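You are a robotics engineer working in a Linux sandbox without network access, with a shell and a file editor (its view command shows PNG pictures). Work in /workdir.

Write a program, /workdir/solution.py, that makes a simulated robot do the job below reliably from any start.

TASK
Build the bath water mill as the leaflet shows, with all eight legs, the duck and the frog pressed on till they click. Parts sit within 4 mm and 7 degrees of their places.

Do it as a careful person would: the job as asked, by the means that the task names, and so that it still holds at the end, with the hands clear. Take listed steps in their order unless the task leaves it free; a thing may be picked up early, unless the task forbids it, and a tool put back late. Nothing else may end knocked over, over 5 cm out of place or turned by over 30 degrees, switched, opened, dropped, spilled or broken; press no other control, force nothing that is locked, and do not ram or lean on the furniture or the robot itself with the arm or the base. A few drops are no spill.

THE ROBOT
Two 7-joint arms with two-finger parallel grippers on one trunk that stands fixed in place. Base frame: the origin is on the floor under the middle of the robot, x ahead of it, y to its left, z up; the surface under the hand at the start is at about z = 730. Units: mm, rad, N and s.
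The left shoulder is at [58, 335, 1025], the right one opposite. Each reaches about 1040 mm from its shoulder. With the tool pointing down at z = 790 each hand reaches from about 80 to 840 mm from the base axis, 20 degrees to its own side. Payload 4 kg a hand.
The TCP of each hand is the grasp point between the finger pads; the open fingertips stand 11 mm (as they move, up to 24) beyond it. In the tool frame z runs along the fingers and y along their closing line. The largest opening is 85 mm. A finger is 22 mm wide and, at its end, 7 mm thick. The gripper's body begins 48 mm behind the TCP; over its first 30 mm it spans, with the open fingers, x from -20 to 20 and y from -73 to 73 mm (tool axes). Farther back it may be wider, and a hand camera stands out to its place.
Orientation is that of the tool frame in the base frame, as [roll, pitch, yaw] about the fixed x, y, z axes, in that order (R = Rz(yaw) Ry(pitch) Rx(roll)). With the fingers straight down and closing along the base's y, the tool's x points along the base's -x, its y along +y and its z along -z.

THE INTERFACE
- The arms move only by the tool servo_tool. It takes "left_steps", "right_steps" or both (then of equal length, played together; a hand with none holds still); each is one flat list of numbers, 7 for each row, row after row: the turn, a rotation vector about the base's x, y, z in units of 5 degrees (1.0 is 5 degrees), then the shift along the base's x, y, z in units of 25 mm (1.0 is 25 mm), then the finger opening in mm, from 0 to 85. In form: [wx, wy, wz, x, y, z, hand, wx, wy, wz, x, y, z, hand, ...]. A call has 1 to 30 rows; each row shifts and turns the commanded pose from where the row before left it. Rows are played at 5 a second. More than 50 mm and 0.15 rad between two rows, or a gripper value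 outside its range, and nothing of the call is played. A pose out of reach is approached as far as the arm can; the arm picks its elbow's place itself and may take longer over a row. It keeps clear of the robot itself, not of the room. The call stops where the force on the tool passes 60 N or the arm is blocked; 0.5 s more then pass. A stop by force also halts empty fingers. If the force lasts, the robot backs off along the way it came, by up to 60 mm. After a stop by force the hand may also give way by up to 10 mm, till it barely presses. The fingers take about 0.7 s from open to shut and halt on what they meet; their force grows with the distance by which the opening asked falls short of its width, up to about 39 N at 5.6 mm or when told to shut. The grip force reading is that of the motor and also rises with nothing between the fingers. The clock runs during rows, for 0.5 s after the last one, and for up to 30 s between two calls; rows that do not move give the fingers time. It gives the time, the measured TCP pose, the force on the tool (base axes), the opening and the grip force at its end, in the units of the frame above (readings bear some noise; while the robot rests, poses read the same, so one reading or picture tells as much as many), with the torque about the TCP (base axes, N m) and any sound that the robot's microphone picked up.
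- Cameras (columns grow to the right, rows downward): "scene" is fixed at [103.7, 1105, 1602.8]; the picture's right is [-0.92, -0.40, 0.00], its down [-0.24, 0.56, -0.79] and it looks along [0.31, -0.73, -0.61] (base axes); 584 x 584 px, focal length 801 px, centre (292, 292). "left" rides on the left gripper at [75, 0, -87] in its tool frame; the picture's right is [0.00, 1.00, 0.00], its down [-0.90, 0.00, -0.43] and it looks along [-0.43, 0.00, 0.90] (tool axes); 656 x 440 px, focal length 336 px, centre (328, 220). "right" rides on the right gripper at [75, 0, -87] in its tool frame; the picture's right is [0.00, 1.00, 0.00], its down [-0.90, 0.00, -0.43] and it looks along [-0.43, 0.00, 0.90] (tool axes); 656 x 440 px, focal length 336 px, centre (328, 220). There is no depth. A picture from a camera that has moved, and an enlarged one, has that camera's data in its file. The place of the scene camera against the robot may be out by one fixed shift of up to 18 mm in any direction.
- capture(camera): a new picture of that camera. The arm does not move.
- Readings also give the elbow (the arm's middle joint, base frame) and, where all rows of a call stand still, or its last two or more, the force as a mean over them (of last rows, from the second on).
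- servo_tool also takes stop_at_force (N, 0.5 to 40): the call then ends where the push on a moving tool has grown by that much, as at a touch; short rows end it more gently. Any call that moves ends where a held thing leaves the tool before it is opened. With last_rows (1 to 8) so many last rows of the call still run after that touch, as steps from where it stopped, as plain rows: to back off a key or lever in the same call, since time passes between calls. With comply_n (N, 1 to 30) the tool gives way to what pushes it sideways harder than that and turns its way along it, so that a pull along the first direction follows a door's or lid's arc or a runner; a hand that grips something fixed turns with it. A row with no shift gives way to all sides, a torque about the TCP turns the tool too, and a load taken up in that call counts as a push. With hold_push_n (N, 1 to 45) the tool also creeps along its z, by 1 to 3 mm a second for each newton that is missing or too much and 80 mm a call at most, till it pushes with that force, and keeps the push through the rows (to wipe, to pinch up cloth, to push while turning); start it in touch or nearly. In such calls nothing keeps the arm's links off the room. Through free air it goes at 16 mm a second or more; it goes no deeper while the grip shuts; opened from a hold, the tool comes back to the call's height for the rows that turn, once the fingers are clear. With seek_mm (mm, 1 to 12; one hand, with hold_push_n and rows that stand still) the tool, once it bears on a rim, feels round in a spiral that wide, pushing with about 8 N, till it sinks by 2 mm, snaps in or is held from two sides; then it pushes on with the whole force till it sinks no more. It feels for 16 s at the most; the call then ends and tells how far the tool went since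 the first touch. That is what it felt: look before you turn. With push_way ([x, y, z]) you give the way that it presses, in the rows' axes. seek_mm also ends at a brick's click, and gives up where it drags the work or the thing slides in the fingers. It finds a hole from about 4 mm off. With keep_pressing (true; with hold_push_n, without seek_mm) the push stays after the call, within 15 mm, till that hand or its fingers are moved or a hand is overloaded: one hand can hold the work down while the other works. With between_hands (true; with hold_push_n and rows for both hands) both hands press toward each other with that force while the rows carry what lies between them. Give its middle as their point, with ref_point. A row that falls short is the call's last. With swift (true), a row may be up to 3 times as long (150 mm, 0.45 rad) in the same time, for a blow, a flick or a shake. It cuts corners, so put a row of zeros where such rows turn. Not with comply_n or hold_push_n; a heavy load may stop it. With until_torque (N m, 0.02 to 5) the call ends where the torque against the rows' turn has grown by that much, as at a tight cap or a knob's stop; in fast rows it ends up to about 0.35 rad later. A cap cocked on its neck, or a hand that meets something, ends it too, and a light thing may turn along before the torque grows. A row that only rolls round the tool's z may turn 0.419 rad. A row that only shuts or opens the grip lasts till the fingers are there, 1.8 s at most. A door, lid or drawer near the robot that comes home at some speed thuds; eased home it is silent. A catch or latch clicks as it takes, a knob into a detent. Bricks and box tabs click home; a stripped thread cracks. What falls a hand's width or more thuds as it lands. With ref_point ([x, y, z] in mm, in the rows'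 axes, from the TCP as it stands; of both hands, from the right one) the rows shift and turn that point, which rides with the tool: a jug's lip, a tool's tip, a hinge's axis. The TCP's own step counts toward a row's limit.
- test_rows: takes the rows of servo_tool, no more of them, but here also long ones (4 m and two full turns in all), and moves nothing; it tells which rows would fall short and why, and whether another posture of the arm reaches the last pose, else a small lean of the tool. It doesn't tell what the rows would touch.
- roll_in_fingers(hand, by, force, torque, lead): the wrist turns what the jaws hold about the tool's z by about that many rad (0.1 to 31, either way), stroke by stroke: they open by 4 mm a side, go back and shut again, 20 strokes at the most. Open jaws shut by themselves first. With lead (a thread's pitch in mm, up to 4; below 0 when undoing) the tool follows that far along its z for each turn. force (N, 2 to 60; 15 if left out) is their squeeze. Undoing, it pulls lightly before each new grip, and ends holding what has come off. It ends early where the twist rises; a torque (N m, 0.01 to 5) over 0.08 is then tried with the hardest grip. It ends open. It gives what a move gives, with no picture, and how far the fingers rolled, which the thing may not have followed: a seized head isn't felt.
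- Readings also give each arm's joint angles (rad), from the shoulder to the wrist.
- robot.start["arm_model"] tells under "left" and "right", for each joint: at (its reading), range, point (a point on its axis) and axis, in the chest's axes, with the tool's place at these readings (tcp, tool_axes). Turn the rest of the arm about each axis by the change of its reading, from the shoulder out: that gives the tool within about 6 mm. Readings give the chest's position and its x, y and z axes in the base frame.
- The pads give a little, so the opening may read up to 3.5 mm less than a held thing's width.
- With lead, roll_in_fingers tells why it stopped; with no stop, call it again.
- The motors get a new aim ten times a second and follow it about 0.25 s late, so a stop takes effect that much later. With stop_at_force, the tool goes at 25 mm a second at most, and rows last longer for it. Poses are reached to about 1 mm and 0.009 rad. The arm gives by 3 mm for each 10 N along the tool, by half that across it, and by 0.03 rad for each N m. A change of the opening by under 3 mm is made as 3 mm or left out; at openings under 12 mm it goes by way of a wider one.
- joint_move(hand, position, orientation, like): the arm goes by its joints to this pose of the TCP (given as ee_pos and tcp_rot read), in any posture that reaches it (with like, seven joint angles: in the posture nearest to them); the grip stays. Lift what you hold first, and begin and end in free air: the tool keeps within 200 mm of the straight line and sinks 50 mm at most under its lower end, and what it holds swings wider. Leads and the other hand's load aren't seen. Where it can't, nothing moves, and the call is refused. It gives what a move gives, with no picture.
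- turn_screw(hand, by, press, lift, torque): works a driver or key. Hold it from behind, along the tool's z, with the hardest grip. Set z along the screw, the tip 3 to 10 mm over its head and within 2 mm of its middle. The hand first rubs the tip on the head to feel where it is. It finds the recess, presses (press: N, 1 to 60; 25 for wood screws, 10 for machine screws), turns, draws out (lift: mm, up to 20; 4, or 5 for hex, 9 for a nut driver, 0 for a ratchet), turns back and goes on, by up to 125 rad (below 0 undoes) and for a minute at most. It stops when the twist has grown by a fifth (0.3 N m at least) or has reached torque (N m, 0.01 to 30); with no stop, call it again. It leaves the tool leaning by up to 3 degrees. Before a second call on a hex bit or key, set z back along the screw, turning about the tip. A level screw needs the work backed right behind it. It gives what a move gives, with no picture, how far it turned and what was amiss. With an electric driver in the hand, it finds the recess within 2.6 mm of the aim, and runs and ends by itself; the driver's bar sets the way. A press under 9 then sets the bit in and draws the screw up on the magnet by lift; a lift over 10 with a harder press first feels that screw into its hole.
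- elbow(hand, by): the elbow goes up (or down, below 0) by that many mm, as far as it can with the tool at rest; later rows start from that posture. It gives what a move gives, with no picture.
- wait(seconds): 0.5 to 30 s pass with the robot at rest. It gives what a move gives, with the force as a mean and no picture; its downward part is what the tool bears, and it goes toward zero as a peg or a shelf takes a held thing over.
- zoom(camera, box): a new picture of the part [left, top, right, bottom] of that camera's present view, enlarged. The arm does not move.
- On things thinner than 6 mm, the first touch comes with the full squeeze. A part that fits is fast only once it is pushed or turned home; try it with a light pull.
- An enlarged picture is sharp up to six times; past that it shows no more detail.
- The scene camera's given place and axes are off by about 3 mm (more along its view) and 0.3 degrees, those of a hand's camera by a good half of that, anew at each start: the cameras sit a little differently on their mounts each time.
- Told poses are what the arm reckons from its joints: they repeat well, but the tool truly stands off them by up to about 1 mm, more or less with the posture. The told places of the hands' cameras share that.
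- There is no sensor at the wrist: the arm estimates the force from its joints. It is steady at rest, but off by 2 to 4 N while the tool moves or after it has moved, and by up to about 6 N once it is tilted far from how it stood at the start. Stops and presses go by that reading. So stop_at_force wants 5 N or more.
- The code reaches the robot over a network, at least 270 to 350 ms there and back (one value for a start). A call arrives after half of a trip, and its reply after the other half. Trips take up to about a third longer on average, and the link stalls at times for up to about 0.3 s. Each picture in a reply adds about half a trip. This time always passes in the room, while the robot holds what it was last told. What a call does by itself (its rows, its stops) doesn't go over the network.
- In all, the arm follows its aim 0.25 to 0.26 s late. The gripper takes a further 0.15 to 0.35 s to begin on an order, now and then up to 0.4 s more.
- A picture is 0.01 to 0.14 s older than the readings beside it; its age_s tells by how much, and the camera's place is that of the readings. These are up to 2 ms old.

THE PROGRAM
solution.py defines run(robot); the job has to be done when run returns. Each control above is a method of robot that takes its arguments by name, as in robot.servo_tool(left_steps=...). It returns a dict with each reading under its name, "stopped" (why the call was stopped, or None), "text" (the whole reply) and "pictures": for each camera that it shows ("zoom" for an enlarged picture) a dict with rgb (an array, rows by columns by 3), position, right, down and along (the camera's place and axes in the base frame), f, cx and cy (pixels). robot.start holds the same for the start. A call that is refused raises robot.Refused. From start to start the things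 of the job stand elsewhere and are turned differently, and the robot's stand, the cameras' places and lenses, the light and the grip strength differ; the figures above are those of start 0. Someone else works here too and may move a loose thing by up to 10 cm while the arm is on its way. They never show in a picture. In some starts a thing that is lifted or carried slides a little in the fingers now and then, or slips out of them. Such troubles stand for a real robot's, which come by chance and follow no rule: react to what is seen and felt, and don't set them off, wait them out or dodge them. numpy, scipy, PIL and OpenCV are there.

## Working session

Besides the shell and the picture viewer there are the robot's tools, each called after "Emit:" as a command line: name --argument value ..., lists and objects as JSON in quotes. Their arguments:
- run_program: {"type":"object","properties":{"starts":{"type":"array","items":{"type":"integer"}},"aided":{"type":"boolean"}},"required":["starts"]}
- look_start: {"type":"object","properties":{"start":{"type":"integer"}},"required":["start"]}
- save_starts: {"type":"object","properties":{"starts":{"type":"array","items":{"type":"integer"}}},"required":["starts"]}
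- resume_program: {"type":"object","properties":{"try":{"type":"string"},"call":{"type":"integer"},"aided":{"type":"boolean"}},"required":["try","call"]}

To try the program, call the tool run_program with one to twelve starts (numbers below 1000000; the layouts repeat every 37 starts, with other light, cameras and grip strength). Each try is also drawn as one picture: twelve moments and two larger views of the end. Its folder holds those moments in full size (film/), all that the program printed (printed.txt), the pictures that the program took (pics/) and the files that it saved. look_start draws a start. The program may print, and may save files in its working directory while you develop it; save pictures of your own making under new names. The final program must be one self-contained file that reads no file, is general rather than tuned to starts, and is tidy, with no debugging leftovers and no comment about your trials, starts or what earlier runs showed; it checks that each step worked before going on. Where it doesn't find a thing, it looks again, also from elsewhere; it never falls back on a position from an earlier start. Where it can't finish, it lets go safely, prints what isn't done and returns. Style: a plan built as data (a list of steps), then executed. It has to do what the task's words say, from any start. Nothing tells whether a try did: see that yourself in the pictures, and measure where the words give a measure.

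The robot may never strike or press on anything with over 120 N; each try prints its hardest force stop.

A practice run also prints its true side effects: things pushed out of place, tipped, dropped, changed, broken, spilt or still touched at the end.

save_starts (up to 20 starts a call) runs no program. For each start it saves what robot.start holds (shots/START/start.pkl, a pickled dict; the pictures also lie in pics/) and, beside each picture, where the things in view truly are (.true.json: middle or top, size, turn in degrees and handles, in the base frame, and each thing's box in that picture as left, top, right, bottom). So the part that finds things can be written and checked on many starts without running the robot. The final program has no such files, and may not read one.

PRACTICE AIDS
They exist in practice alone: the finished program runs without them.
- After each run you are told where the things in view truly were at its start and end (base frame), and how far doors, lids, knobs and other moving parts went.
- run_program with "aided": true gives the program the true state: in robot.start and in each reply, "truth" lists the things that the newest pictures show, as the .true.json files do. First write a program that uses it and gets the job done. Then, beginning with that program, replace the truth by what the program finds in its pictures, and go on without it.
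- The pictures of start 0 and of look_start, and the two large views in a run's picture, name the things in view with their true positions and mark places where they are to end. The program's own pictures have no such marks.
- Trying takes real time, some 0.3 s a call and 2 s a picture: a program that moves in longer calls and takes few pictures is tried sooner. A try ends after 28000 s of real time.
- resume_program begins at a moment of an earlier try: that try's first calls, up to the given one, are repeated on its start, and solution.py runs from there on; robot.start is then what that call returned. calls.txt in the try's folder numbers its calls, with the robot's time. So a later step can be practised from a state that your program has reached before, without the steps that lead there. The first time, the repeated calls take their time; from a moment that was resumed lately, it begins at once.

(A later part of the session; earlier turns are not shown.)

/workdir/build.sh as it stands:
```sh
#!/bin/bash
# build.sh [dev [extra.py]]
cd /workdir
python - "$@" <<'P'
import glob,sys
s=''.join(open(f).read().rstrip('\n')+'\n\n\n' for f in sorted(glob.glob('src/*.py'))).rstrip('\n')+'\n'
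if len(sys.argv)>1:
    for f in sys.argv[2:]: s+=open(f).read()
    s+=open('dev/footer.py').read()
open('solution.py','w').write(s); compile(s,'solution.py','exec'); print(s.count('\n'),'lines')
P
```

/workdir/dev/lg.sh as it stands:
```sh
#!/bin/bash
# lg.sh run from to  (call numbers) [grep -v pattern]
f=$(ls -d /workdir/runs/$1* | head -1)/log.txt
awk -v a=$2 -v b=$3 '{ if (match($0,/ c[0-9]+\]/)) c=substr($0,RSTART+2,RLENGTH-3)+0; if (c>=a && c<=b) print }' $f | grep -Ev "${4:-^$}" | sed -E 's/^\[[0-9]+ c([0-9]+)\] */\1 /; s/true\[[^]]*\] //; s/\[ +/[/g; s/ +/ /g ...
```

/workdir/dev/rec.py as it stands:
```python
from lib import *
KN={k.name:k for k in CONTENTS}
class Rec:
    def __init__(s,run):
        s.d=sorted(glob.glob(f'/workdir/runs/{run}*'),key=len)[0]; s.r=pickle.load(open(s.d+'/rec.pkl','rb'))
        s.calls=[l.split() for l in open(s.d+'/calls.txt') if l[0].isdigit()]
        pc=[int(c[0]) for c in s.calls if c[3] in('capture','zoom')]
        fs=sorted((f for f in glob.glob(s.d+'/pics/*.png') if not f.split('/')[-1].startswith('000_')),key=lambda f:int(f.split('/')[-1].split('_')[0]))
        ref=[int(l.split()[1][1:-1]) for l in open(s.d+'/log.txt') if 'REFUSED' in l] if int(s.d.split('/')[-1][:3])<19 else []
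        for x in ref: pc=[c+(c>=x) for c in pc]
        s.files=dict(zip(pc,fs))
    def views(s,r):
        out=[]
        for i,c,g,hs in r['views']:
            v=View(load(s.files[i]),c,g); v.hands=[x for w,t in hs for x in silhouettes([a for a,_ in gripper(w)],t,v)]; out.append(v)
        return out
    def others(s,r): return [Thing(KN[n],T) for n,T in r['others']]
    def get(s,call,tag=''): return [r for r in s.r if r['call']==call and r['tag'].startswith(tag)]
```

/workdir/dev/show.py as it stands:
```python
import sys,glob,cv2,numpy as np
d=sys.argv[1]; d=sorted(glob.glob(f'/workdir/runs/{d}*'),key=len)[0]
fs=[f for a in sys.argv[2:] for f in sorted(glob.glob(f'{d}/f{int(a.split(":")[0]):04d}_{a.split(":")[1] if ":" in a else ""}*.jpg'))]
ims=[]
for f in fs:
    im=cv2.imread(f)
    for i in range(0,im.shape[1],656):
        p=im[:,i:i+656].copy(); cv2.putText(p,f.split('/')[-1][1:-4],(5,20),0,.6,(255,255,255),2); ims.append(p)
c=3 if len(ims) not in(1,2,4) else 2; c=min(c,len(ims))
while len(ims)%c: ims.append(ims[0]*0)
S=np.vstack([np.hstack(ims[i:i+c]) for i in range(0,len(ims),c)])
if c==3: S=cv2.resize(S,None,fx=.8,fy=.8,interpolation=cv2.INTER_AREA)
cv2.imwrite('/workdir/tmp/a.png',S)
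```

View /workdir/runs/025_start58/film.png

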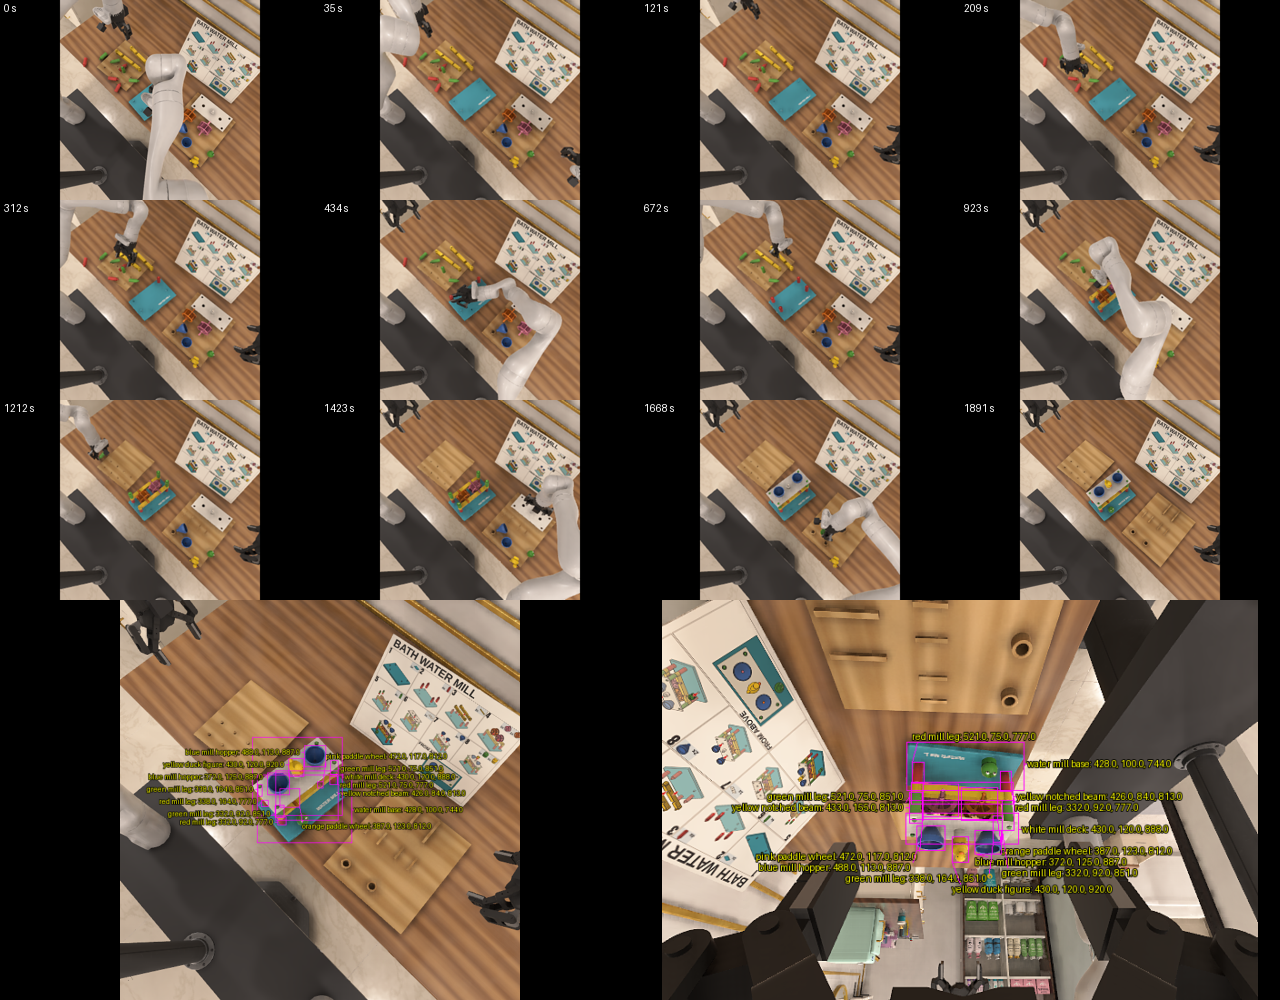

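```bash
cd /workdir; ./build.sh dev
```

```text
2142 lines
```

Emit:
run_program --starts '[74,75,77,79,81,83,85,87,88,90,91,92]' --aided true

```text
start 74: the program ran to its end; ended at 1551 s after 829 calls; force stops 0; side effects: none; picture: runs/026_start74/film.png
truly, at the start (base frame, mm): water mill base middle [593.0, 100.0, 744.0], turned -157.0 degrees; yellow notched beam middle [610.0, 370.0, 755.0], turned -90.0 degrees; yellow notched beam middle [681.0, 356.0, 755.0], turned -79.0 degrees; orange paddle wheel middle [612.0, -122.0, 774.0], turned -87.0 degrees; pink paddle wheel middle [617.0, -229.0, 774.0], turned -87.0 degrees; white mill deck middle [721.0, -200.0, 764.0], turned -87.0 degrees; blue mill hopper middle [433.0, -86.0, 751.0], turned 45.0 degrees; blue mill hopper middle [431.0, -197.0, 751.0], turned -64.0 degrees; red mill leg middle [437.0, 319.0, 744.0], turned 136.0 degrees; green mill leg middle [427.0, 527.0, 741.0], turned -47.0 degrees; red mill leg middle [571.0, 521.0, 742.0], turned -152.0 degrees; green mill leg middle [570.0, 327.0, 749.0], turned 167.0 degrees; red mill leg middle [485.0, 342.0, 768.0], turned -90.0 degrees; green mill leg middle [501.0, 413.0, 748.0], turned 171.0 degrees; red mill leg middle [407.0, 396.0, 741.0], turned 48.0 degrees; green mill leg middle [411.0, 351.0, 740.0], turned -141.0 degrees
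truly, at the end (base frame, mm): water mill base middle [593.0, 100.0, 744.0], turned -157.0 degrees; yellow notched beam middle [587.0, 115.0, 813.0], turned -157.0 degrees; yellow notched beam middle [615.0, 49.0, 814.0], turned 23.0 degrees; orange paddle wheel middle [640.0, 100.0, 812.0], turned -156.0 degrees; pink paddle wheel middle [562.0, 66.0, 812.0], turned 23.0 degrees; white mill deck middle [602.0, 82.0, 888.0], turned 23.0 degrees; blue mill hopper middle [548.0, 58.0, 887.0], turned 37.0 degrees; blue mill hopper middle [655.0, 104.0, 887.0], turned -158.0 degrees; red mill leg middle [499.0, 77.0, 777.0], turned -116.0 degrees; green mill leg middle [528.0, 11.0, 851.0], turned 147.0 degrees; red mill leg middle [674.0, 153.0, 777.0], turned -96.0 degrees; green mill leg middle [674.0, 153.0, 851.0], turned 92.0 degrees; red mill leg middle [702.0, 86.0, 777.0], turned 119.0 degrees; green mill leg middle [702.0, 87.0, 851.0], turned 99.0 degrees; red mill leg middle [528.0, 11.0, 777.0], turned -166.0 degrees; green mill leg middle [500.0, 78.0, 851.0], turned -80.0 degrees
17 done; The mill is built.  frog 0.70 yaw -0.1 base 0.5 [1551 c829] END real 1038

start 75: the program ran to its end; ended at 1619 s after 853 calls; force stops 0; side effects: none; picture: runs/026_start75/film.png
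truly, at the start (base frame, mm): water mill base middle [550.0, -61.0, 744.0], turned 172.0 degrees; yellow notched beam middle [603.0, 259.0, 755.0], turned -94.0 degrees; yellow notched beam middle [668.0, 254.0, 755.0], turned -94.0 degrees; orange paddle wheel middle [600.0, -227.0, 774.0], turned -90.0 degrees; pink paddle wheel middle [600.0, -334.0, 774.0], turned -90.0 degrees; white mill deck middle [705.0, -310.0, 764.0], turned -90.0 degrees; blue mill hopper middle [425.0, -255.0, 756.0], turned 14.0 degrees; blue mill hopper middle [507.0, -311.0, 764.0], turned -5.0 degrees; red mill leg middle [457.0, 327.0, 748.0], turned -95.0 degrees; green mill leg middle [573.0, 310.0, 748.0], turned -5.0 degrees; red mill leg middle [516.0, 285.0, 748.0], turned -30.0 degrees; green mill leg middle [431.0, 291.0, 744.0], turned -70.0 degrees; red mill leg middle [493.0, 378.0, 748.0], turned 41.0 degrees; green mill leg middle [565.0, 417.0, 740.0], turned 166.0 degrees; red mill leg middle [457.0, 151.0, 748.0], turned -69.0 degrees; green mill leg middle [628.0, 115.0, 745.0], turned -28.0 degrees
truly, at the end (base frame, mm): water mill base middle [550.0, -61.0, 744.0], turned 173.0 degrees; yellow notched beam middle [552.0, -45.0, 813.0], turned -7.0 degrees; yellow notched beam middle [543.0, -117.0, 813.0], turned 173.0 degrees; orange paddle wheel middle [589.0, -87.0, 812.0], turned 173.0 degrees; pink paddle wheel middle [505.0, -76.0, 812.0], turned 173.0 degrees; white mill deck middle [548.0, -81.0, 888.0], turned -7.0 degrees; blue mill hopper middle [491.0, -74.0, 887.0], turned 97.0 degrees; blue mill hopper middle [606.0, -88.0, 887.0], turned -31.0 degrees; red mill leg middle [449.0, -105.0, 777.0], turned 161.0 degrees; green mill leg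 middle [457.0, -34.0, 851.0], turned 47.0 degrees; red mill leg middle [458.0, -34.0, 777.0], turned 57.0 degrees; green mill leg middle [637.0, -129.0, 851.0], turned 41.0 degrees; red mill leg middle [637.0, -129.0, 777.0], turned 178.0 degrees; green mill leg middle [449.0, -106.0, 851.0], turned -163.0 degrees; red mill leg middle [646.0, -57.0, 777.0], turned 131.0 degrees; green mill leg middle [646.0, -57.0, 851.0], turned -95.0 degrees
17 done; Step 4: the orange wheel is not where it was. The mill is built.  frog 0.70 yaw 1.4 base -0.1 [1619 c852] END real 1086

start 77: the program ran to its end; ended at 1631 s after 904 calls; force stops 0; side effects: none; picture: runs/026_start77/film.png
truly, at the start (base frame, mm): water mill base middle [523.0, 73.0, 744.0], turned -88.0 degrees; yellow notched beam middle [510.0, 370.0, 755.0], turned -90.0 degrees; yellow notched beam middle [580.0, 436.0, 755.0], turned -75.0 degrees; orange paddle wheel middle [520.0, -134.0, 774.0], turned -89.0 degrees; pink paddle wheel middle [522.0, -241.0, 774.0], turned -89.0 degrees; white mill deck middle [627.0, -214.0, 764.0], turned -89.0 degrees; blue mill hopper middle [341.0, -102.0, 756.0], turned -29.0 degrees; blue mill hopper middle [426.0, -175.0, 764.0], turned 170.0 degrees; red mill leg middle [468.0, 387.0, 748.0], turned 108.0 degrees; green mill leg middle [459.0, 447.0, 748.0], turned -9.0 degrees; red mill leg middle [514.0, 569.0, 741.0], turned 71.0 degrees; green mill leg middle [361.0, 491.0, 748.0], turned 30.0 degrees; red mill leg middle [479.0, 559.0, 741.0], turned 52.0 degrees; green mill leg middle [407.0, 403.0, 749.0], turned 174.0 degrees; red mill leg middle [439.0, 254.0, 748.0], turned 27.0 degrees; green mill leg middle [355.0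, 253.0, 748.0], turned 80.0 degrees
truly, at the end (base frame, mm): water mill base middle [524.0, 74.0, 744.0], turned -89.0 degrees; yellow notched beam middle [508.0, 74.0, 813.0], turned -89.0 degrees; yellow notched beam middle [580.0, 75.0, 813.0], turned -89.0 degrees; orange paddle wheel middle [543.0, 117.0, 812.0], turned -89.0 degrees; pink paddle wheel middle [544.0, 31.0, 812.0], turned -89.0 degrees; white mill deck middle [544.0, 75.0, 888.0], turned -89.0 degrees; blue mill hopper middle [545.0, 18.0, 887.0], turned -120.0 degrees; blue mill hopper middle [543.0, 133.0, 887.0], turned 179.0 degrees; red mill leg middle [506.0, 169.0, 777.0], turned 95.0 degrees; green mill leg middle [510.0, -21.0, 851.0], turned -158.0 degrees; red mill leg middle [578.0, 170.0, 777.0], turned 101.0 degrees; green mill leg middle [578.0, 170.0, 851.0], turned 70.0 degrees; red mill leg middle [510.0, -21.0, 777.0], turned 108.0 degrees; green mill leg middle [506.0, 169.0, 851.0], turned -38.0 degrees; red mill leg middle [582.0, -20.0, 777.0], turned -77.0 degrees; green mill leg middle [583.0, -20.0, 851.0], turned -58.0 degrees
17 done; Step 5: the fingers missed the green leg. The mill is built.  frog 0.82 yaw -7.5 base 0.2 [1631 c903] END real 1128

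start 79: the program ran to its end; ended at 1871 s after 961 calls; force stops 0; side effects: none; picture: runs/026_start79/film.png
truly, at the start (base frame, mm): water mill base middle [451.0, -32.0, 744.0], turned -146.0 degrees; yellow notched beam middle [510.0, 270.0, 755.0], turned -90.0 degrees; yellow notched beam middle [552.0, 223.0, 755.0], turned 87.0 degrees; orange paddle wheel middle [494.0, -235.0, 774.0], turned -89.0 degrees; pink paddle wheel middle [496.0, -342.0, 774.0], turned -89.0 degrees; white mill deck middle [601.0, -315.0, 764.0], turned -89.0 degrees; blue mill hopper middle [371.0, -230.0, 766.0], turned -89.0 degrees; blue mill hopper middle [332.0, -314.0, 764.0], turned 146.0 degrees; red mill leg middle [565.0, 361.0, 748.0], turned 32.0 degrees; green mill leg middle [454.0, 417.0, 742.0], turned 138.0 degrees; red mill leg middle [371.0, 295.0, 748.0], turned 26.0 degrees; green mill leg middle [413.0, 435.0, 740.0], turned 40.0 degrees; red mill leg middle [359.0, 215.0, 748.0], turned 98.0 degrees; green mill leg middle [434.0, 284.0, 748.0], turned 45.0 degrees; red mill leg middle [362.0, 154.0, 748.0], turned 26.0 degrees; green mill leg middle [308.0, 146.0, 740.0], turned 117.0 degrees
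truly, at the end (base frame, mm): water mill base middle [451.0, -32.0, 744.0], turned -146.0 degrees; yellow notched beam middle [482.0, -79.0, 813.0], turned -146.0 degrees; yellow notched beam middle [442.0, -19.0, 813.0], turned 34.0 degrees; orange paddle wheel middle [498.0, -24.0, 812.0], turned 34.0 degrees; pink paddle wheel middle [426.0, -73.0, 812.0], turned 34.0 degrees; white mill deck middle [462.0, -48.0, 888.0], turned -146.0 degrees; blue mill hopper middle [414.0, -80.0, 887.0], turned -52.0 degrees; blue mill hopper middle [510.0, -15.0, 887.0], turned 128.0 degrees; red mill leg middle [402.0, -131.0, 777.0], turned 74.0 degrees; green mill leg middle [403.0, -131.0, 851.0], turned 39.0 degrees; red mill leg middle [521.0, 34.0, 777.0], turned 62.0 degrees; green mill leg middle [521.0, 34.0, 851.0], turned -117.0 degrees; red mill leg middle [561.0, -26.0, 777.0], turned 68.0 degrees; green mill leg middle [363.0, -71.0, 851.0], turned -123.0 degrees; red mill leg middle [363.0, -71.0, 777.0], turned 79.0 degrees; green mill leg middle [561.0, -26.0, 851.0], turned 169.0 degrees
17 done; Step 7: the hopper is not where it was. The mill is built.  frog 0.70 yaw 0.2 base -0.4 [1871 c961] END real 1234

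start 81: the program ran to its end; ended at 1837 s after 978 calls; force stops 0; side effects: none; picture: runs/026_start81/film.png
truly, at the start (base frame, mm): water mill base middle [444.0, -86.0, 744.0], turned 87.0 degrees; yellow notched beam middle [560.0, 220.0, 755.0], turned -90.0 degrees; yellow notched beam middle [604.0, 245.0, 755.0], turned 92.0 degrees; orange paddle wheel middle [577.0, -285.0, 774.0], turned -91.0 degrees; pink paddle wheel middle [576.0, -392.0, 774.0], turned -91.0 degrees; white mill deck middle [681.0, -369.0, 764.0], turned -91.0 degrees; blue mill hopper middle [454.0, -277.0, 766.0], turned -91.0 degrees; blue mill hopper middle [380.0, -370.0, 747.0], turned 68.0 degrees; red mill leg middle [470.0, 160.0, 749.0], turned 129.0 degrees; green mill leg middle [444.0, 370.0, 740.0], turned 85.0 degrees; red mill leg middle [518.0, 389.0, 741.0], turned -43.0 degrees; green mill leg middle [525.0, 231.0, 748.0], turned 128.0 degrees; red mill leg middle [514.0, 323.0, 749.0], turned 71.0 degrees; green mill leg middle [517.0, 188.0, 748.0], turned 64.0 degrees; red mill leg middle [470.0, 103.0, 748.0], turned 14.0 degrees; green mill leg middle [383.0, 340.0, 742.0], turned -109.0 degrees
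truly, at the end (base frame, mm): water mill base middle [444.0, -87.0, 744.0], turned 88.0 degrees; yellow notched beam middle [388.0, -85.0, 813.0], turned 88.0 degrees; yellow notched beam middle [460.0, -88.0, 813.0], turned 88.0 degrees; orange paddle wheel middle [423.0, -129.0, 812.0], turned 87.0 degrees; pink paddle wheel middle [426.0, -44.0, 812.0], turned -93.0 degrees; white mill deck middle [424.0, -86.0, 888.0], turned 88.0 degrees; blue mill hopper middle [422.0, -144.0, 887.0], turned -95.0 degrees; blue mill hopper middle [426.0, -29.0, 887.0], turned 87.0 degrees; red mill leg middle [456.0, -182.0, 777.0], turned 123.0 degrees; green mill leg middle [384.0, -180.0, 851.0], turned 23.0 degrees; red mill leg middle [392.0, 10.0, 777.0], turned 55.0 degrees; green mill leg middle [456.0, -183.0, 851.0], turned 43.0 degrees; red mill leg middle [384.0, -179.0, 777.0], turned 141.0 degrees; green mill leg middle [392.0, 10.0, 851.0], turned 75.0 degrees; red mill leg middle [464.0, 7.0, 777.0], turned 34.0 degrees; green mill leg middle [464.0, 7.0, 851.0], turned 68.0 degrees
17 done; Step 7: no free way for the left hand. Step 7: the hopper is not where it was. The mill is built.  frog 0.73 yaw -1.3 base -0.3 [1837 c978] END real 1270

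start 83: the program ran to its end; ended at 2114 s after 1123 calls; force stops 0; side effects: none; picture: runs/026_start83/film.png
truly, at the start (base frame, mm): water mill base middle [521.0, 80.0, 744.0], turned -95.0 degrees; yellow notched beam middle [513.0, 366.0, 755.0], turned -87.0 degrees; yellow notched beam middle [577.0, 331.0, 755.0], turned -102.0 degrees; orange paddle wheel middle [529.0, -123.0, 774.0], turned -92.0 degrees; pink paddle wheel middle [521.0, -293.0, 774.0], turned 173.0 degrees; white mill deck middle [631.0, -210.0, 764.0], turned -92.0 degrees; blue mill hopper middle [370.0, -82.0, 764.0], turned 42.0 degrees; blue mill hopper middle [394.0, -172.0, 764.0], turned -154.0 degrees; red mill leg middle [421.0, 428.0, 748.0], turned -68.0 degrees; green mill leg middle [502.0, 508.0, 744.0], turned 101.0 degrees; red mill leg middle [452.0, 507.0, 740.0], turned 92.0 degrees; green mill leg middle [356.0, 446.0, 748.0], turned 166.0 degrees; red mill leg middle [365.0, 342.0, 748.0], turned -71.0 degrees; green mill leg middle [367.0, 510.0, 740.0], turned 159.0 degrees; red mill leg middle [316.0, 511.0, 740.0], turned -85.0 degrees; green mill leg middle [381.0, 263.0, 749.0], turned 20.0 degrees
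truly, at the end (base frame, mm): water mill base middle [521.0, 80.0, 744.0], turned -95.0 degrees; yellow notched beam middle [577.0, 75.0, 813.0], turned 85.0 degrees; yellow notched beam middle [505.0, 82.0, 813.0], turned -95.0 degrees; orange paddle wheel middle [545.0, 121.0, 812.0], turned 85.0 degrees; pink paddle wheel middle [538.0, 36.0, 812.0], turned 85.0 degrees; white mill deck middle [541.0, 79.0, 888.0], turned -95.0 degrees; blue mill hopper middle [546.0, 136.0, 887.0], turned -7.0 degrees; blue mill hopper middle [536.0, 21.0, 887.0], turned -119.0 degrees; red mill leg middle [568.0, -19.0, 777.0], turned 74.0 degrees; green mill leg middle [586.0, 170.0, 851.0], turned 50.0 degrees; red mill leg middle [496.0, -13.0, 777.0], turned 63.0 degrees; green mill leg middle [568.0, -19.0, 851.0], turned -69.0 degrees; red mill leg middle [585.0, 170.0, 777.0], turned -82.0 degrees; green mill leg middle [514.0, 176.0, 851.0], turned 79.0 degrees; red mill leg middle [513.0, 177.0, 777.0], turned 67.0 degrees; green mill leg middle [497.0, -13.0, 851.0], turned -167.0 degrees
17 done; Step 4: the pink wheel is not where it was. Step 8: the frog is not where it was. Step 8: the duck is not where it was. Step 8: the duck is not held fit for its seat. The mill is built.  frog 0.83 yaw -0.1 base -0.1 [2113 c1121] END real 1261

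start 85: the program ran to its end; ended at 1811 s after 936 calls; force stops 0; side effects: none; picture: runs/026_start85/film.png
truly, at the start (base frame, mm): water mill base middle [621.0, 94.0, 744.0], turned -174.0 degrees; yellow notched beam middle [687.0, 420.0, 755.0], turned 94.0 degrees; yellow notched beam middle [733.0, 373.0, 755.0], turned -92.0 degrees; orange paddle wheel middle [646.0, -135.0, 774.0], turned -89.0 degrees; pink paddle wheel middle [647.0, -242.0, 774.0], turned -89.0 degrees; white mill deck middle [806.0, -278.0, 760.0], turned 81.0 degrees; blue mill hopper middle [514.0, -91.0, 764.0], turned -123.0 degrees; blue mill hopper middle [524.0, -220.0, 766.0], turned -89.0 degrees; red mill leg middle [526.0, 495.0, 748.0], turned -142.0 degrees; green mill leg middle [578.0, 504.0, 748.0], turned -157.0 degrees; red mill leg middle [545.0, 408.0, 768.0], turned -92.0 degrees; green mill leg middle [630.0, 492.0, 748.0], turned 86.0 degrees; red mill leg middle [624.0, 449.0, 749.0], turned 103.0 degrees; green mill leg middle [544.0, 314.0, 749.0], turned -103.0 degrees; red mill leg middle [523.0, 263.0, 748.0], turned 2.0 degrees; green mill leg middle [482.0, 359.0, 740.0], turned 67.0 degrees
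truly, at the end (base frame, mm): water mill base middle [621.0, 95.0, 744.0], turned -174.0 degrees; yellow notched beam middle [628.0, 39.0, 814.0], turned -174.0 degrees; yellow notched beam middle [620.0, 111.0, 813.0], turned -174.0 degrees; orange paddle wheel middle [667.0, 79.0, 812.0], turned -174.0 degrees; pink paddle wheel middle [581.0, 70.0, 812.0], turned 6.0 degrees; white mill deck middle [624.0, 76.0, 888.0], turned -174.0 degrees; blue mill hopper middle [682.0, 81.0, 887.0], turned -77.0 degrees; blue mill hopper middle [566.0, 68.0, 887.0], turned 168.0 degrees; red mill leg middle [533.0, 29.0, 777.0], turned 51.0 degrees; green mill leg middle [715.0, 121.0, 851.0], turned 81.0 degrees; red mill leg middle [722.0, 49.0, 777.0], turned 144.0 degrees; green mill leg middle [722.0, 49.0, 851.0], turned -119.0 degrees; red mill leg middle [525.0, 100.0, 777.0], turned -144.0 degrees; green mill leg middle [526.0, 100.0, 851.0], turned -67.0 degrees; red mill leg middle [714.0, 121.0, 777.0], turned 86.0 degrees; green mill leg middle [533.0, 29.0, 851.0], turned -160.0 degrees
17 done; Step 8: the duck is not where it was. The mill is built.  frog 0.76 yaw 0.1 base 0.4 [1811 c933] END real 1133

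start 87: the program ran to its end; ended at 1554 s after 875 calls; force stops 0; side effects: none; picture: runs/026_start87/film.png
truly, at the start (base frame, mm): water mill base middle [451.0, -96.0, 744.0], turned -9.0 degrees; yellow notched beam middle [512.0, 197.0, 755.0], turned -90.0 degrees; yellow notched beam middle [577.0, 197.0, 755.0], turned -90.0 degrees; orange paddle wheel middle [500.0, -277.0, 774.0], turned -90.0 degrees; pink paddle wheel middle [500.0, -384.0, 774.0], turned -90.0 degrees; white mill deck middle [671.0, -409.0, 759.0], turned 97.0 degrees; blue mill hopper middle [377.0, -270.0, 766.0], turned -90.0 degrees; blue mill hopper middle [470.0, -470.0, 764.0], turned -162.0 degrees; red mill leg middle [362.0, 319.0, 748.0], turned -176.0 degrees; green mill leg middle [467.0, 315.0, 748.0], turned 35.0 degrees; red mill leg middle [466.0, 165.0, 749.0], turned -51.0 degrees; green mill leg middle [442.0, 226.0, 768.0], turned -90.0 degrees; red mill leg middle [438.0, 265.0, 748.0], turned 40.0 degrees; green mill leg middle [401.0, 370.0, 741.0], turned -45.0 degrees; red mill leg middle [318.0, 307.0, 741.0], turned -143.0 degrees; green mill leg middle [322.0, 78.0, 740.0], turned -44.0 degrees
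truly, at the end (base frame, mm): water mill base middle [452.0, -97.0, 744.0], turned -9.0 degrees; yellow notched beam middle [449.0, -113.0, 813.0], turned -9.0 degrees; yellow notched beam middle [461.0, -41.0, 813.0], turned 171.0 degrees; orange paddle wheel middle [412.0, -70.0, 812.0], turned 171.0 degrees; pink paddle wheel middle [498.0, -84.0, 812.0], turned -10.0 degrees; white mill deck middle [456.0, -77.0, 888.0], turned 171.0 degrees; blue mill hopper middle [399.0, -67.0, 887.0], turned -66.0 degrees; blue mill hopper middle [514.0, -87.0, 887.0], turned 101.0 degrees; red mill leg middle [554.0, -57.0, 777.0], turned -172.0 degrees; green mill leg middle [367.0, -26.0, 851.0], turned 70.0 degrees; red mill leg middle [543.0, -128.0, 777.0], turned -148.0 degrees; red mill leg middle [355.0, -97.0, 777.0], turned -32.0 degrees; green mill leg middle [543.0, -129.0, 851.0], turned -29.0 degrees; red mill leg middle [367.0, -26.0, 777.0], turned -124.0 degrees; green mill leg middle [355.0, -97.0, 851.0], turned -70.0 degrees; yellow duck figure middle [456.0, -77.0, 920.0], turned -10.0 degrees
17 done; The mill is built.  frog 0.70 yaw 0.6 base -0.5 [1554 c875] END real 1146

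start 88: the program ran to its end; ended at 1753 s after 920 calls; force stops 0; side effects: none; picture: runs/026_start88/film.png
truly, at the start (base frame, mm): water mill base middle [545.0, 91.0, 744.0], turned -16.0 degrees; yellow notched beam middle [560.0, 370.0, 755.0], turned -90.0 degrees; yellow notched beam middle [610.0, 347.0, 755.0], turned -98.0 degrees; orange paddle wheel middle [556.0, -124.0, 774.0], turned -91.0 degrees; pink paddle wheel middle [555.0, -231.0, 774.0], turned -91.0 degrees; white mill deck middle [660.0, -208.0, 764.0], turned -91.0 degrees; blue mill hopper middle [433.0, -115.0, 766.0], turned -91.0 degrees; blue mill hopper middle [399.0, -207.0, 764.0], turned 76.0 degrees; red mill leg middle [511.0, 520.0, 740.0], turned 173.0 degrees; green mill leg middle [590.0, 519.0, 740.0], turned 45.0 degrees; red mill leg middle [393.0, 478.0, 746.0], turned 109.0 degrees; green mill leg middle [512.0, 394.0, 749.0], turned -54.0 degrees; red mill leg middle [463.0, 326.0, 749.0], turned -28.0 degrees; green mill leg middle [437.0, 421.0, 749.0], turned 47.0 degrees; red mill leg middle [363.0, 333.0, 740.0], turned 87.0 degrees; green mill leg middle [501.0, 196.0, 740.0], turned 86.0 degrees
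truly, at the end (base frame, mm): water mill base middle [547.0, 92.0, 744.0], turned -16.0 degrees; yellow notched beam middle [543.0, 76.0, 813.0], turned 164.0 degrees; yellow notched beam middle [563.0, 145.0, 813.0], turned -16.0 degrees; orange paddle wheel middle [511.0, 122.0, 812.0], turned -15.0 degrees; pink paddle wheel middle [594.0, 98.0, 812.0], turned 165.0 degrees; white mill deck middle [553.0, 110.0, 888.0], turned -16.0 degrees; blue mill hopper middle [497.0, 126.0, 887.0], turned -80.0 degrees; blue mill hopper middle [609.0, 94.0, 887.0], turned -142.0 degrees; red mill leg middle [452.0, 102.0, 777.0], turned -139.0 degrees; green mill leg middle [471.0, 171.0, 851.0], turned -50.0 degrees; red mill leg middle [654.0, 119.0, 777.0], turned 37.0 degrees; green mill leg middle [634.0, 50.0, 851.0], turned -143.0 degrees; red mill leg middle [471.0, 171.0, 777.0], turned -171.0 degrees; green mill leg middle [654.0, 120.0, 851.0], turned -164.0 degrees; red mill leg middle [634.0, 50.0, 777.0], turned -152.0 degrees; green mill leg middle [452.0, 102.0, 851.0], turned -1.0 degrees
17 done; Step 5: the green leg has moved. Step 5: the green leg is not where it was. The mill is built.  frog 0.75 yaw -0.8 base -0.1 [1753 c920] END real 1241

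start 90: the program ran to its end; ended at 1629 s after 868 calls; force stops 0; side effects: none; picture: runs/026_start90/film.png
truly, at the start (base frame, mm): water mill base middle [545.0, -30.0, 744.0], turned -12.0 degrees; yellow notched beam middle [583.0, 343.0, 755.0], turned -87.0 degrees; yellow notched beam middle [625.0, 270.0, 755.0], turned -90.0 degrees; orange paddle wheel middle [558.0, -241.0, 774.0], turned -71.0 degrees; pink paddle wheel middle [579.0, -342.0, 774.0], turned -87.0 degrees; white mill deck middle [682.0, -312.0, 764.0], turned -87.0 degrees; blue mill hopper middle [415.0, -179.0, 756.0], turned -86.0 degrees; blue mill hopper middle [454.0, -325.0, 766.0], turned -87.0 degrees; red mill leg middle [528.0, 293.0, 748.0], turned 111.0 degrees; green mill leg middle [384.0, 331.0, 740.0], turned 161.0 degrees; red mill leg middle [476.0, 281.0, 749.0], turned -130.0 degrees; green mill leg middle [491.0, 418.0, 740.0], turned -171.0 degrees; red mill leg middle [395.0, 229.0, 746.0], turned -115.0 degrees; green mill leg middle [471.0, 335.0, 748.0], turned 175.0 degrees; red mill leg middle [559.0, 195.0, 749.0], turned 5.0 degrees; green mill leg middle [382.0, 131.0, 740.0], turned 58.0 degrees
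truly, at the end (base frame, mm): water mill base middle [545.0, -31.0, 744.0], turned -12.0 degrees; yellow notched beam middle [542.0, -47.0, 813.0], turned -12.0 degrees; yellow notched beam middle [556.0, 24.0, 813.0], turned 168.0 degrees; orange paddle wheel middle [507.0, -3.0, 812.0], turned -12.0 degrees; pink paddle wheel middle [591.0, -20.0, 812.0], turned -12.0 degrees; white mill deck middle [549.0, -11.0, 888.0], turned 168.0 degrees; blue mill hopper middle [492.0, 0.0, 887.0], turned 2.0 degrees; blue mill hopper middle [606.0, -24.0, 887.0], turned 8.0 degrees; red mill leg middle [635.0, -65.0, 777.0], turned 169.0 degrees; green mill leg middle [463.0, 44.0, 851.0], turned 7.0 degrees; red mill leg middle [448.0, -27.0, 777.0], turned 86.0 degrees; green mill leg middle [449.0, -28.0, 851.0], turned -158.0 degrees; red mill leg middle [649.0, 5.0, 777.0], turned -133.0 degrees; green mill leg middle [635.0, -66.0, 851.0], turned -35.0 degrees; red mill leg middle [463.0, 43.0, 777.0], turned 71.0 degrees; green mill leg middle [649.0, 5.0, 851.0], turned 80.0 degrees
17 done; The mill is built.  frog 0.71 yaw 2.1 base 0.5 [1628 c868] END real 1098

start 91: the program ran to its end; ended at 1735 s after 926 calls; force stops 0; side effects: none; picture: runs/026_start91/film.png
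truly, at the start (base frame, mm): water mill base middle [482.0, 37.0, 744.0], turned 165.0 degrees; yellow notched beam middle [517.0, 331.0, 755.0], turned -90.0 degrees; yellow notched beam middle [582.0, 331.0, 755.0], turned -90.0 degrees; orange paddle wheel middle [500.0, -166.0, 774.0], turned -80.0 degrees; pink paddle wheel middle [519.0, -271.0, 774.0], turned -80.0 degrees; white mill deck middle [618.0, -229.0, 764.0], turned -80.0 degrees; blue mill hopper middle [347.0, -185.0, 764.0], turned 9.0 degrees; blue mill hopper middle [394.0, -269.0, 766.0], turned -80.0 degrees; red mill leg middle [398.0, 291.0, 748.0], turned 107.0 degrees; green mill leg middle [458.0, 321.0, 749.0], turned -114.0 degrees; red mill leg middle [349.0, 387.0, 746.0], turned -80.0 degrees; green mill leg middle [457.0, 530.0, 741.0], turned 43.0 degrees; red mill leg middle [523.0, 497.0, 741.0], turned -155.0 degrees; green mill leg middle [447.0, 303.0, 768.0], turned -90.0 degrees; red mill leg middle [410.0, 223.0, 749.0], turned -38.0 degrees; green mill leg middle [501.0, 192.0, 745.0], turned -30.0 degrees
truly, at the end (base frame, mm): water mill base middle [482.0, 37.0, 744.0], turned 165.0 degrees; yellow notched beam middle [468.0, -18.0, 813.0], turned 165.0 degrees; yellow notched beam middle [487.0, 53.0, 813.0], turned -15.0 degrees; orange paddle wheel middle [519.0, 7.0, 812.0], turned 165.0 degrees; pink paddle wheel middle [436.0, 29.0, 812.0], turned -15.0 degrees; white mill deck middle [478.0, 17.0, 888.0], turned -15.0 degrees; blue mill hopper middle [534.0, 2.0, 887.0], turned -94.0 degrees; blue mill hopper middle [421.0, 32.0, 887.0], turned -116.0 degrees; red mill leg middle [395.0, 77.0, 777.0], turned -47.0 degrees; green mill leg middle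 [395.0, 77.0, 851.0], turned -85.0 degrees; red mill leg middle [578.0, 28.0, 777.0], turned -91.0 degrees; green mill leg middle [560.0, -42.0, 851.0], turned 48.0 degrees; red mill leg middle [560.0, -42.0, 777.0], turned -150.0 degrees; green mill leg middle [579.0, 28.0, 851.0], turned -69.0 degrees; red mill leg middle [376.0, 7.0, 777.0], turned -117.0 degrees; green mill leg middle [376.0, 7.0, 851.0], turned -163.0 degrees
17 done; The mill is built.  frog 0.66 yaw -2.1 base -0.1 [1735 c926] END real 1228

start 92: the program ran to its end; ended at 1704 s after 893 calls; force stops 0; side effects: none; picture: runs/026_start92/film.png
truly, at the start (base frame, mm): water mill base middle [565.0, 30.0, 744.0], turned -90.0 degrees; yellow notched beam middle [560.0, 320.0, 755.0], turned -90.0 degrees; yellow notched beam middle [625.0, 320.0, 755.0], turned -90.0 degrees; orange paddle wheel middle [559.0, -171.0, 774.0], turned -87.0 degrees; pink paddle wheel middle [522.0, -289.0, 773.0], turned 4.0 degrees; white mill deck middle [704.0, -329.0, 760.0], turned 80.0 degrees; blue mill hopper middle [405.0, -114.0, 756.0], turned -85.0 degrees; blue mill hopper middle [412.0, -273.0, 764.0], turned -7.0 degrees; red mill leg middle [412.0, 293.0, 748.0], turned -53.0 degrees; green mill leg middle [405.0, 457.0, 740.0], turned 64.0 degrees; red mill leg middle [495.0, 465.0, 743.0], turned 177.0 degrees; green mill leg middle [467.0, 370.0, 748.0], turned 21.0 degrees; red mill leg middle [548.0, 489.0, 741.0], turned 140.0 degrees; green mill leg middle [521.0, 264.0, 748.0], turned -6.0 degrees; red mill leg middle [610.0, 181.0, 740.0], turned 7.0 degrees; green mill leg middle [403.0, 177.0, 740.0], turned 155.0 degrees
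truly, at the end (base frame, mm): water mill base middle [566.0, 31.0, 744.0], turned -90.0 degrees; yellow notched beam middle [622.0, 30.0, 813.0], turned 90.0 degrees; yellow notched beam middle [550.0, 30.0, 813.0], turned 90.0 degrees; orange paddle wheel middle [586.0, 73.0, 812.0], turned 90.0 degrees; pink paddle wheel middle [586.0, -12.0, 812.0], turned -90.0 degrees; white mill deck middle [587.0, 29.0, 888.0], turned 90.0 degrees; blue mill hopper middle [587.0, -28.0, 887.0], turned -73.0 degrees; blue mill hopper middle [587.0, 87.0, 887.0], turned -92.0 degrees; red mill leg middle [622.0, -64.0, 777.0], turned 152.0 degrees; green mill leg middle [550.0, 125.0, 851.0], turned 70.0 degrees; red mill leg middle [550.0, -64.0, 777.0], turned 68.0 degrees; green mill leg middle [622.0, 125.0, 851.0], turned -13.0 degrees; green mill leg middle [622.0, -65.0, 851.0], turned -103.0 degrees; red mill leg middle [550.0, 126.0, 777.0], turned 62.0 degrees; green mill leg middle [550.0, -65.0, 851.0], turned -68.0 degrees; yellow duck figure middle [587.0, 29.0, 920.0], turned -90.0 degrees
17 done; The mill is built.  frog 0.75 yaw -1.1 base 0.2 [1704 c892] END real 1194
```

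```bash
cd /workdir; grep -n "MOVE frog" runs/026_start77/log.txt | cut -c1-60; c=$(grep "MOVE frog" runs/026_start77/log.txt | head -1 | sed -E 's/.* c([0-9]+)\].*/\1/'); W=190 dev/lg.sh 026_start77 $((c-1)) 1000 'shut|watch' | head -50; grep -h "TRUTH" runs/02[2346]*/log.txt | awk '{print $7}' | tr '\n' ' '; sed -n 120,177p src/20_shapes.py
```

```text
313:[1381 c775] MOVE frog: right frog at [ 337.1 -355.7  751
775 inspect-refine frog 0.82/326 mv=[0.1 0.9 -0.3] turn=4 z=[0.0, -0.01, 1.0] 
775 MOVE frog: right frog at [337.1 -355.7 751 ] z1.0 cost 0.7 w34 gap 10.0 tilt 30 lean 30 rest None
778 confirm 0.77/184 mv=[-0.1 0.1 -0.1] rot=[0.2 -0.3 -0.2] 
778 confirm-refine frog 0.77/185 mv=[-0.2 -0 -0.1] turn=1 z=[-0.0, -0.01, 1.0] 
787 measure 0.59/180 mv=[-1.3 0.8 -0.2] rot=[-1.2 0.6 0.3] 
790 UNWIND right [-0.28, 0.63, -0.88, 2.05, 0.71, 1.3, 0.03] [330.1 -344.7 879.7]
795 measure 0.61/280 mv=[-1.6 0.7 -0.1] rot=[-0.3 -1.2 1.9] 
798 measure 0.55/268 mv=[-2.5 0.9 0.8] rot=[-1.4 -2.5 -1.8] 
801 measure 0.54/275 mv=[-2.3 0.6 1.1] rot=[-1.4 -2.8 -1.3] 
803 ! right servo_tool None heard: snap [464.4 121.7 781.6] [-6.5 -7.3 21.8]
803 press 22 {} clicked=True at [464.4 121.7 781.6] F [-6.5 -7.3 21.8]
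805 let go at [464.5 121.8 781.7] F [-0.6 0.1 5.4] part [-50.2 -51.6 16.9]
813 check 0.65/358 mv=[0.3 0.8 0.1] rot=[-1.3 0.8 -2.6] 
813 check 0.73/92 mv=[-0.4 -0.8 -1.6] rot=[2.2 0.3 -0 ] d=[-1.9 -1.4 -1.4] tilt=0 yaw=-120.0
813 check 0.73/72 mv=[0.4 -0.4 -0.6] rot=[2.2 1.1 0 ] d=[-2.7 -0.1 -0.2] tilt=0 yaw=179.0
813 DONE frog local [-50.3 -52 16.6] err [0.4 3 ] todo 1 cpu 123 real 1033
820 inspect-refine duck 0.95/356 mv=[-0.3 1 0.4] turn=0 z=[0.54, -0.84, 0.09] 
820 MOVE duck: right duck at [427.2 -286.7 755.5] z0.1 cost 6.6 w44 gap 10.0 tilt 26 lean 60 rest ([700.0, -60.0, 730.0], 1.0)
823 confirm 0.95/158 mv=[0.5 -0.3 -0.2] rot=[-0.3 -0.6 0 ] 
832 measure 0.84/124 mv=[-1.2 0.9 -0.4] rot=[-1.1 1.7 -0.3] 
835 measure 0.77/119 mv=[-0.6 0.6 0.1] rot=[-0.2 -0.3 -2.2] 
837 ! right servo_tool touch row 14 [702 -73.3 759.8] [0.6 0.8 -1.1]
837 let go at [702 -73.3 759.8] F [0.6 0.8 -1.1] part [137.7 175.3 0.2]
850 inspect-refine duck 0.96/287 mv=[-0.6 -0.3 0.3] turn=0 z=[-0.01, -0.0, 1.0] 
850 MOVE duck: right duck at [700.1 -60 756.2] z1.0 cost 1.6 w32 gap 10.0 tilt 15 lean 15 rest None
853 confirm 0.95/125 mv=[0.8 0.3 -0 ] rot=[0.1 -0.3 -0.1] 
862 measure 0.77/123 mv=[-0.3 0.6 -1.2] rot=[-0.6 1.5 0.1] 
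866 measure 0.76/213 mv=[-1.3 0.2 -0.5] rot=[-0.5 1.1 0.1] 
869 measure 0.79/205 mv=[-1.5 0.1 -0.5] rot=[-0.4 0.5 -0.1] 
872 measure 0.75/202 mv=[-1.7 0.4 -1 ] rot=[-0.3 0.7 -0.1] 
873 ! right servo_tool touch row 9 [539 73.3 944.4] [-1.7 -0.6 0.2]
874 press 10 {} clicked=False at [539.2 73.9 944.6] F [-3.5 -2.5 11.1]
875 ! right servo_tool stopped in row 9 (right hand): it sank and bears again, or is held fro the right tool went since the first touch: [-1.4, 0.9, -8.1] / heard: snap [538 74.8 936.5] [-0.
875 press 10 {'seek_mm': 2.5} clicked=True at [538 74.8 936.5] F [-0.5 -1.2 1.4]
875 let go at [538 74.8 936.5] F [-0.5 -1.2 1.4] part [-0.7 20 165 ]
883 check 0.85/210 mv=[-0.3 0.3 1 ] rot=[-0 0.1 -0.1] 
883 check 0.81/131 mv=[-0.1 1.1 -1.3] rot=[0.9 0.5 0.2] d=[-1.9 0.4 -1.4] tilt=0 yaw=-120.0
883 check 0.82/142 mv=[0.6 0.4 -0.8] rot=[0.6 0.6 0.6] d=[-1.7 0.7 -0.4] tilt=0 yaw=179.0
883 DONE duck local [-0.3 19.7 164.8] err [1.1 0.2] todo 0 cpu 131 real 1111
896 UNWIND left [0.49, 0.7, -0.79, 2.03, 1.28, 1.28, -0.59] [424 106.1 879.8]
899 TRUTH frog 0.82 yaw -7.5 base 0.2
The mill is built.
903 END real 1128
0.8 1.2 0.9 0.2 0.2 1.0 0.5 1.0 -1.0 0.7 -0.3 1.1 -0.8 -0.5 -1.4 1.2 0.5 0.4 -0.3 -0.7 -0.9 -2.0 -0.1 1.7 0.9 1.9 -0.1 1.4 -7.5 0.2 -1.3 -0.1 0.1 0.6 -0.8 2.1 -2.1 -1.1 
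def frog_shape():
    solids = [(GREEN, lathe([(14.3, 12.35), (17.07, 18.5), (16.07, 27.55), (9.05, 35)])), (GREEN, rod(15.8, 0, 11.8))]
    for y in (-7.03, 7.03):
        white = lathe([(3.6, 0), (3.1, 1.2), (2, 2.2)], sides=16)[:, (2, 0, 1)] + (10.05, y, 35.2)
        solids += [(GREEN, ball((5.36,) * 3, (6.05, y, 35.06))), (WHITE, white)]
    return Shape(solids)


def duck_shape():
    body = lathe([(10.6, 11.65), (15.8, 17.6), (16.25, 24.6), (8.1, 34.1)], stretch=(1.31, 1, 1), sides=16)
    return Shape([(YELLOW, body), (YELLOW, rod(14, 0, 11.2)), (YELLOW, ball((10.23,) * 3, (10.5, 0, 40.2))),
                  (YELLOW, ball((6.05, 5.2, 5.2), (-20.6, 0, 30.3))), (ORANGE, ball((6, 5, 2.8), (21, 0, 38.5)))])


def leg_board_shape():
    pegs = [rod(4.6, 7, 14, x, y, 12) for x in (-84, -28, 28, 84) for y in (-99, -44)]
    return Shape([(TAN, grid((-123, 123), (-128, 128), (0, 8)))] + [(-TAN, c) for c in pegs])


def wheel_board_shape():
    rests = [rod(13, 7, 26, x, -120, 16) for x in (-92, -2)]
    rests += [grid((x - 3, x + 3), (-15, 45), (7, 16)) for x in (-110, -64, 0, 44)]
    return Shape([(TAN, grid((-134.5, 134.5), (-160, 160), (0, 8)))] + [(-TAN, c) for c in rests])


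def leaflet_shape():
    sheet = [(x + d, y, z) for x, z in ((0, 1), (163, 261)) for y in (-196, 196) for d in (0, 3)]
    behind = [(x, side * y, z) for x, y, z in ((4, 195, 1), (167, 195, 261), (400, 380, 0)) for side in (-1, 1)]
    return Shape([(WHITE, np.array(sheet, float)), (-DARK, np.array(behind, float))])


def tip(opening):
    """How far the fingertips stand beyond the TCP."""
    return np.sqrt(57.15 ** 2 - (opening / 2 - 5) ** 2) - 32.1


def pad_corners(y, z):
    arc = np.radians(np.arange(0, 91, 22.5))
    profile = [(6.1 + 4.8 * np.cos(a), 4.8 * np.sin(a) - 4.8) for a in arc] + [(10.9, -37.5)]
    return np.array([(side * x, b, z + c) for side in (-1, 1) for x, c in profile for b in y])


@functools.lru_cache(None)
def gripper(width, gap=0):
    """The hand in the tool frame as (solid, coarseness), with each finger gap mm off a thing of that width."""
    y, z = width / 2 + gap, tip(width)
    link = [(y + 4, z - 37.5), (y + 31, z - 39), (y + 31, z - 50), (68, -72), (68, -88), (10, -88), (10, -60)]
    finger = [(pad_corners((y, y + 7), z), 1), (grid((-7.5, 7.5), (y + 7, y + 13.5), (z - 39, z - 6.5)), 1),
              (np.array([(x, b, c) for x in (-19.5, 19.5) for b, c in link]), 2)]
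    body = [(np.r_[grid((-20, 20), (-20, 20), [-48]), grid((-20, 20), (-42, 42), [-75])], 2),
            (lathe([(22, -78), (37.5, -90), (42, -140)], sides=12), 3), (grid((-54, -30), (-16, 16), (-127, -83)), 3),
            (np.r_[grid((69, 93), (-13, 13), (-111, -85)), grid((45, 80), (-13, 13), [-135])], 3),
            (grid((30, 80), (-45, 45), (-165, -135)), 4), (lathe([(48, -135), (55, -250), (68, -340)], sides=12), 6)]
    fingers = [(corners * (1, side, 1), k) for corners, k in finger for side in (-1, 1)]
    return [(solid(DARK, corners), k) for corners, k in fingers + body]
```

```bash
cd /workdir; python dev/show.py 026_start77 775 801:measure 813:check3 813:check4 813:check5 899 ; ls runs/026_start77/f0813* runs/026_start77/f0899*; cd dev; python - <<'P'
from rec import *
R=Rec('026_start77')
hd=lambda T:np.degrees(np.arctan2(T[1,0],T[0,0]))
for r in R.r:
    if r['kind']=='frog': print(r['call'],r['tag'],round(hd(r['pose']),1),r['pose'][:3,2].round(2))
P
```

```text
runs/026_start77/f0813_check4.jpg
runs/026_start77/f0813_check5.jpg
runs/026_start77/f0813_check6.jpg
runs/026_start77/f0813_watch3.jpg
runs/026_start77/f0899_frog4.jpg
775 inspectfro 60.2 [ 0.   -0.01  1.  ]
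778 confirm 60.0 [-0.   -0.01  1.  ]
778 confirmfro 59.7 [-0.   -0.01  1.  ]
787 measure 60.4 [0.01 0.02 1.  ]
795 measure -177.2 [-0.    0.01  1.  ]
798 measure 177.7 [-0.02  0.02  1.  ]
801 measure -178.4 [-0.01 -0.01  1.  ]
813 check 178.7 [0.01 0.02 1.  ]
899 frog 173.5 [0.02 0.   1.  ]
```

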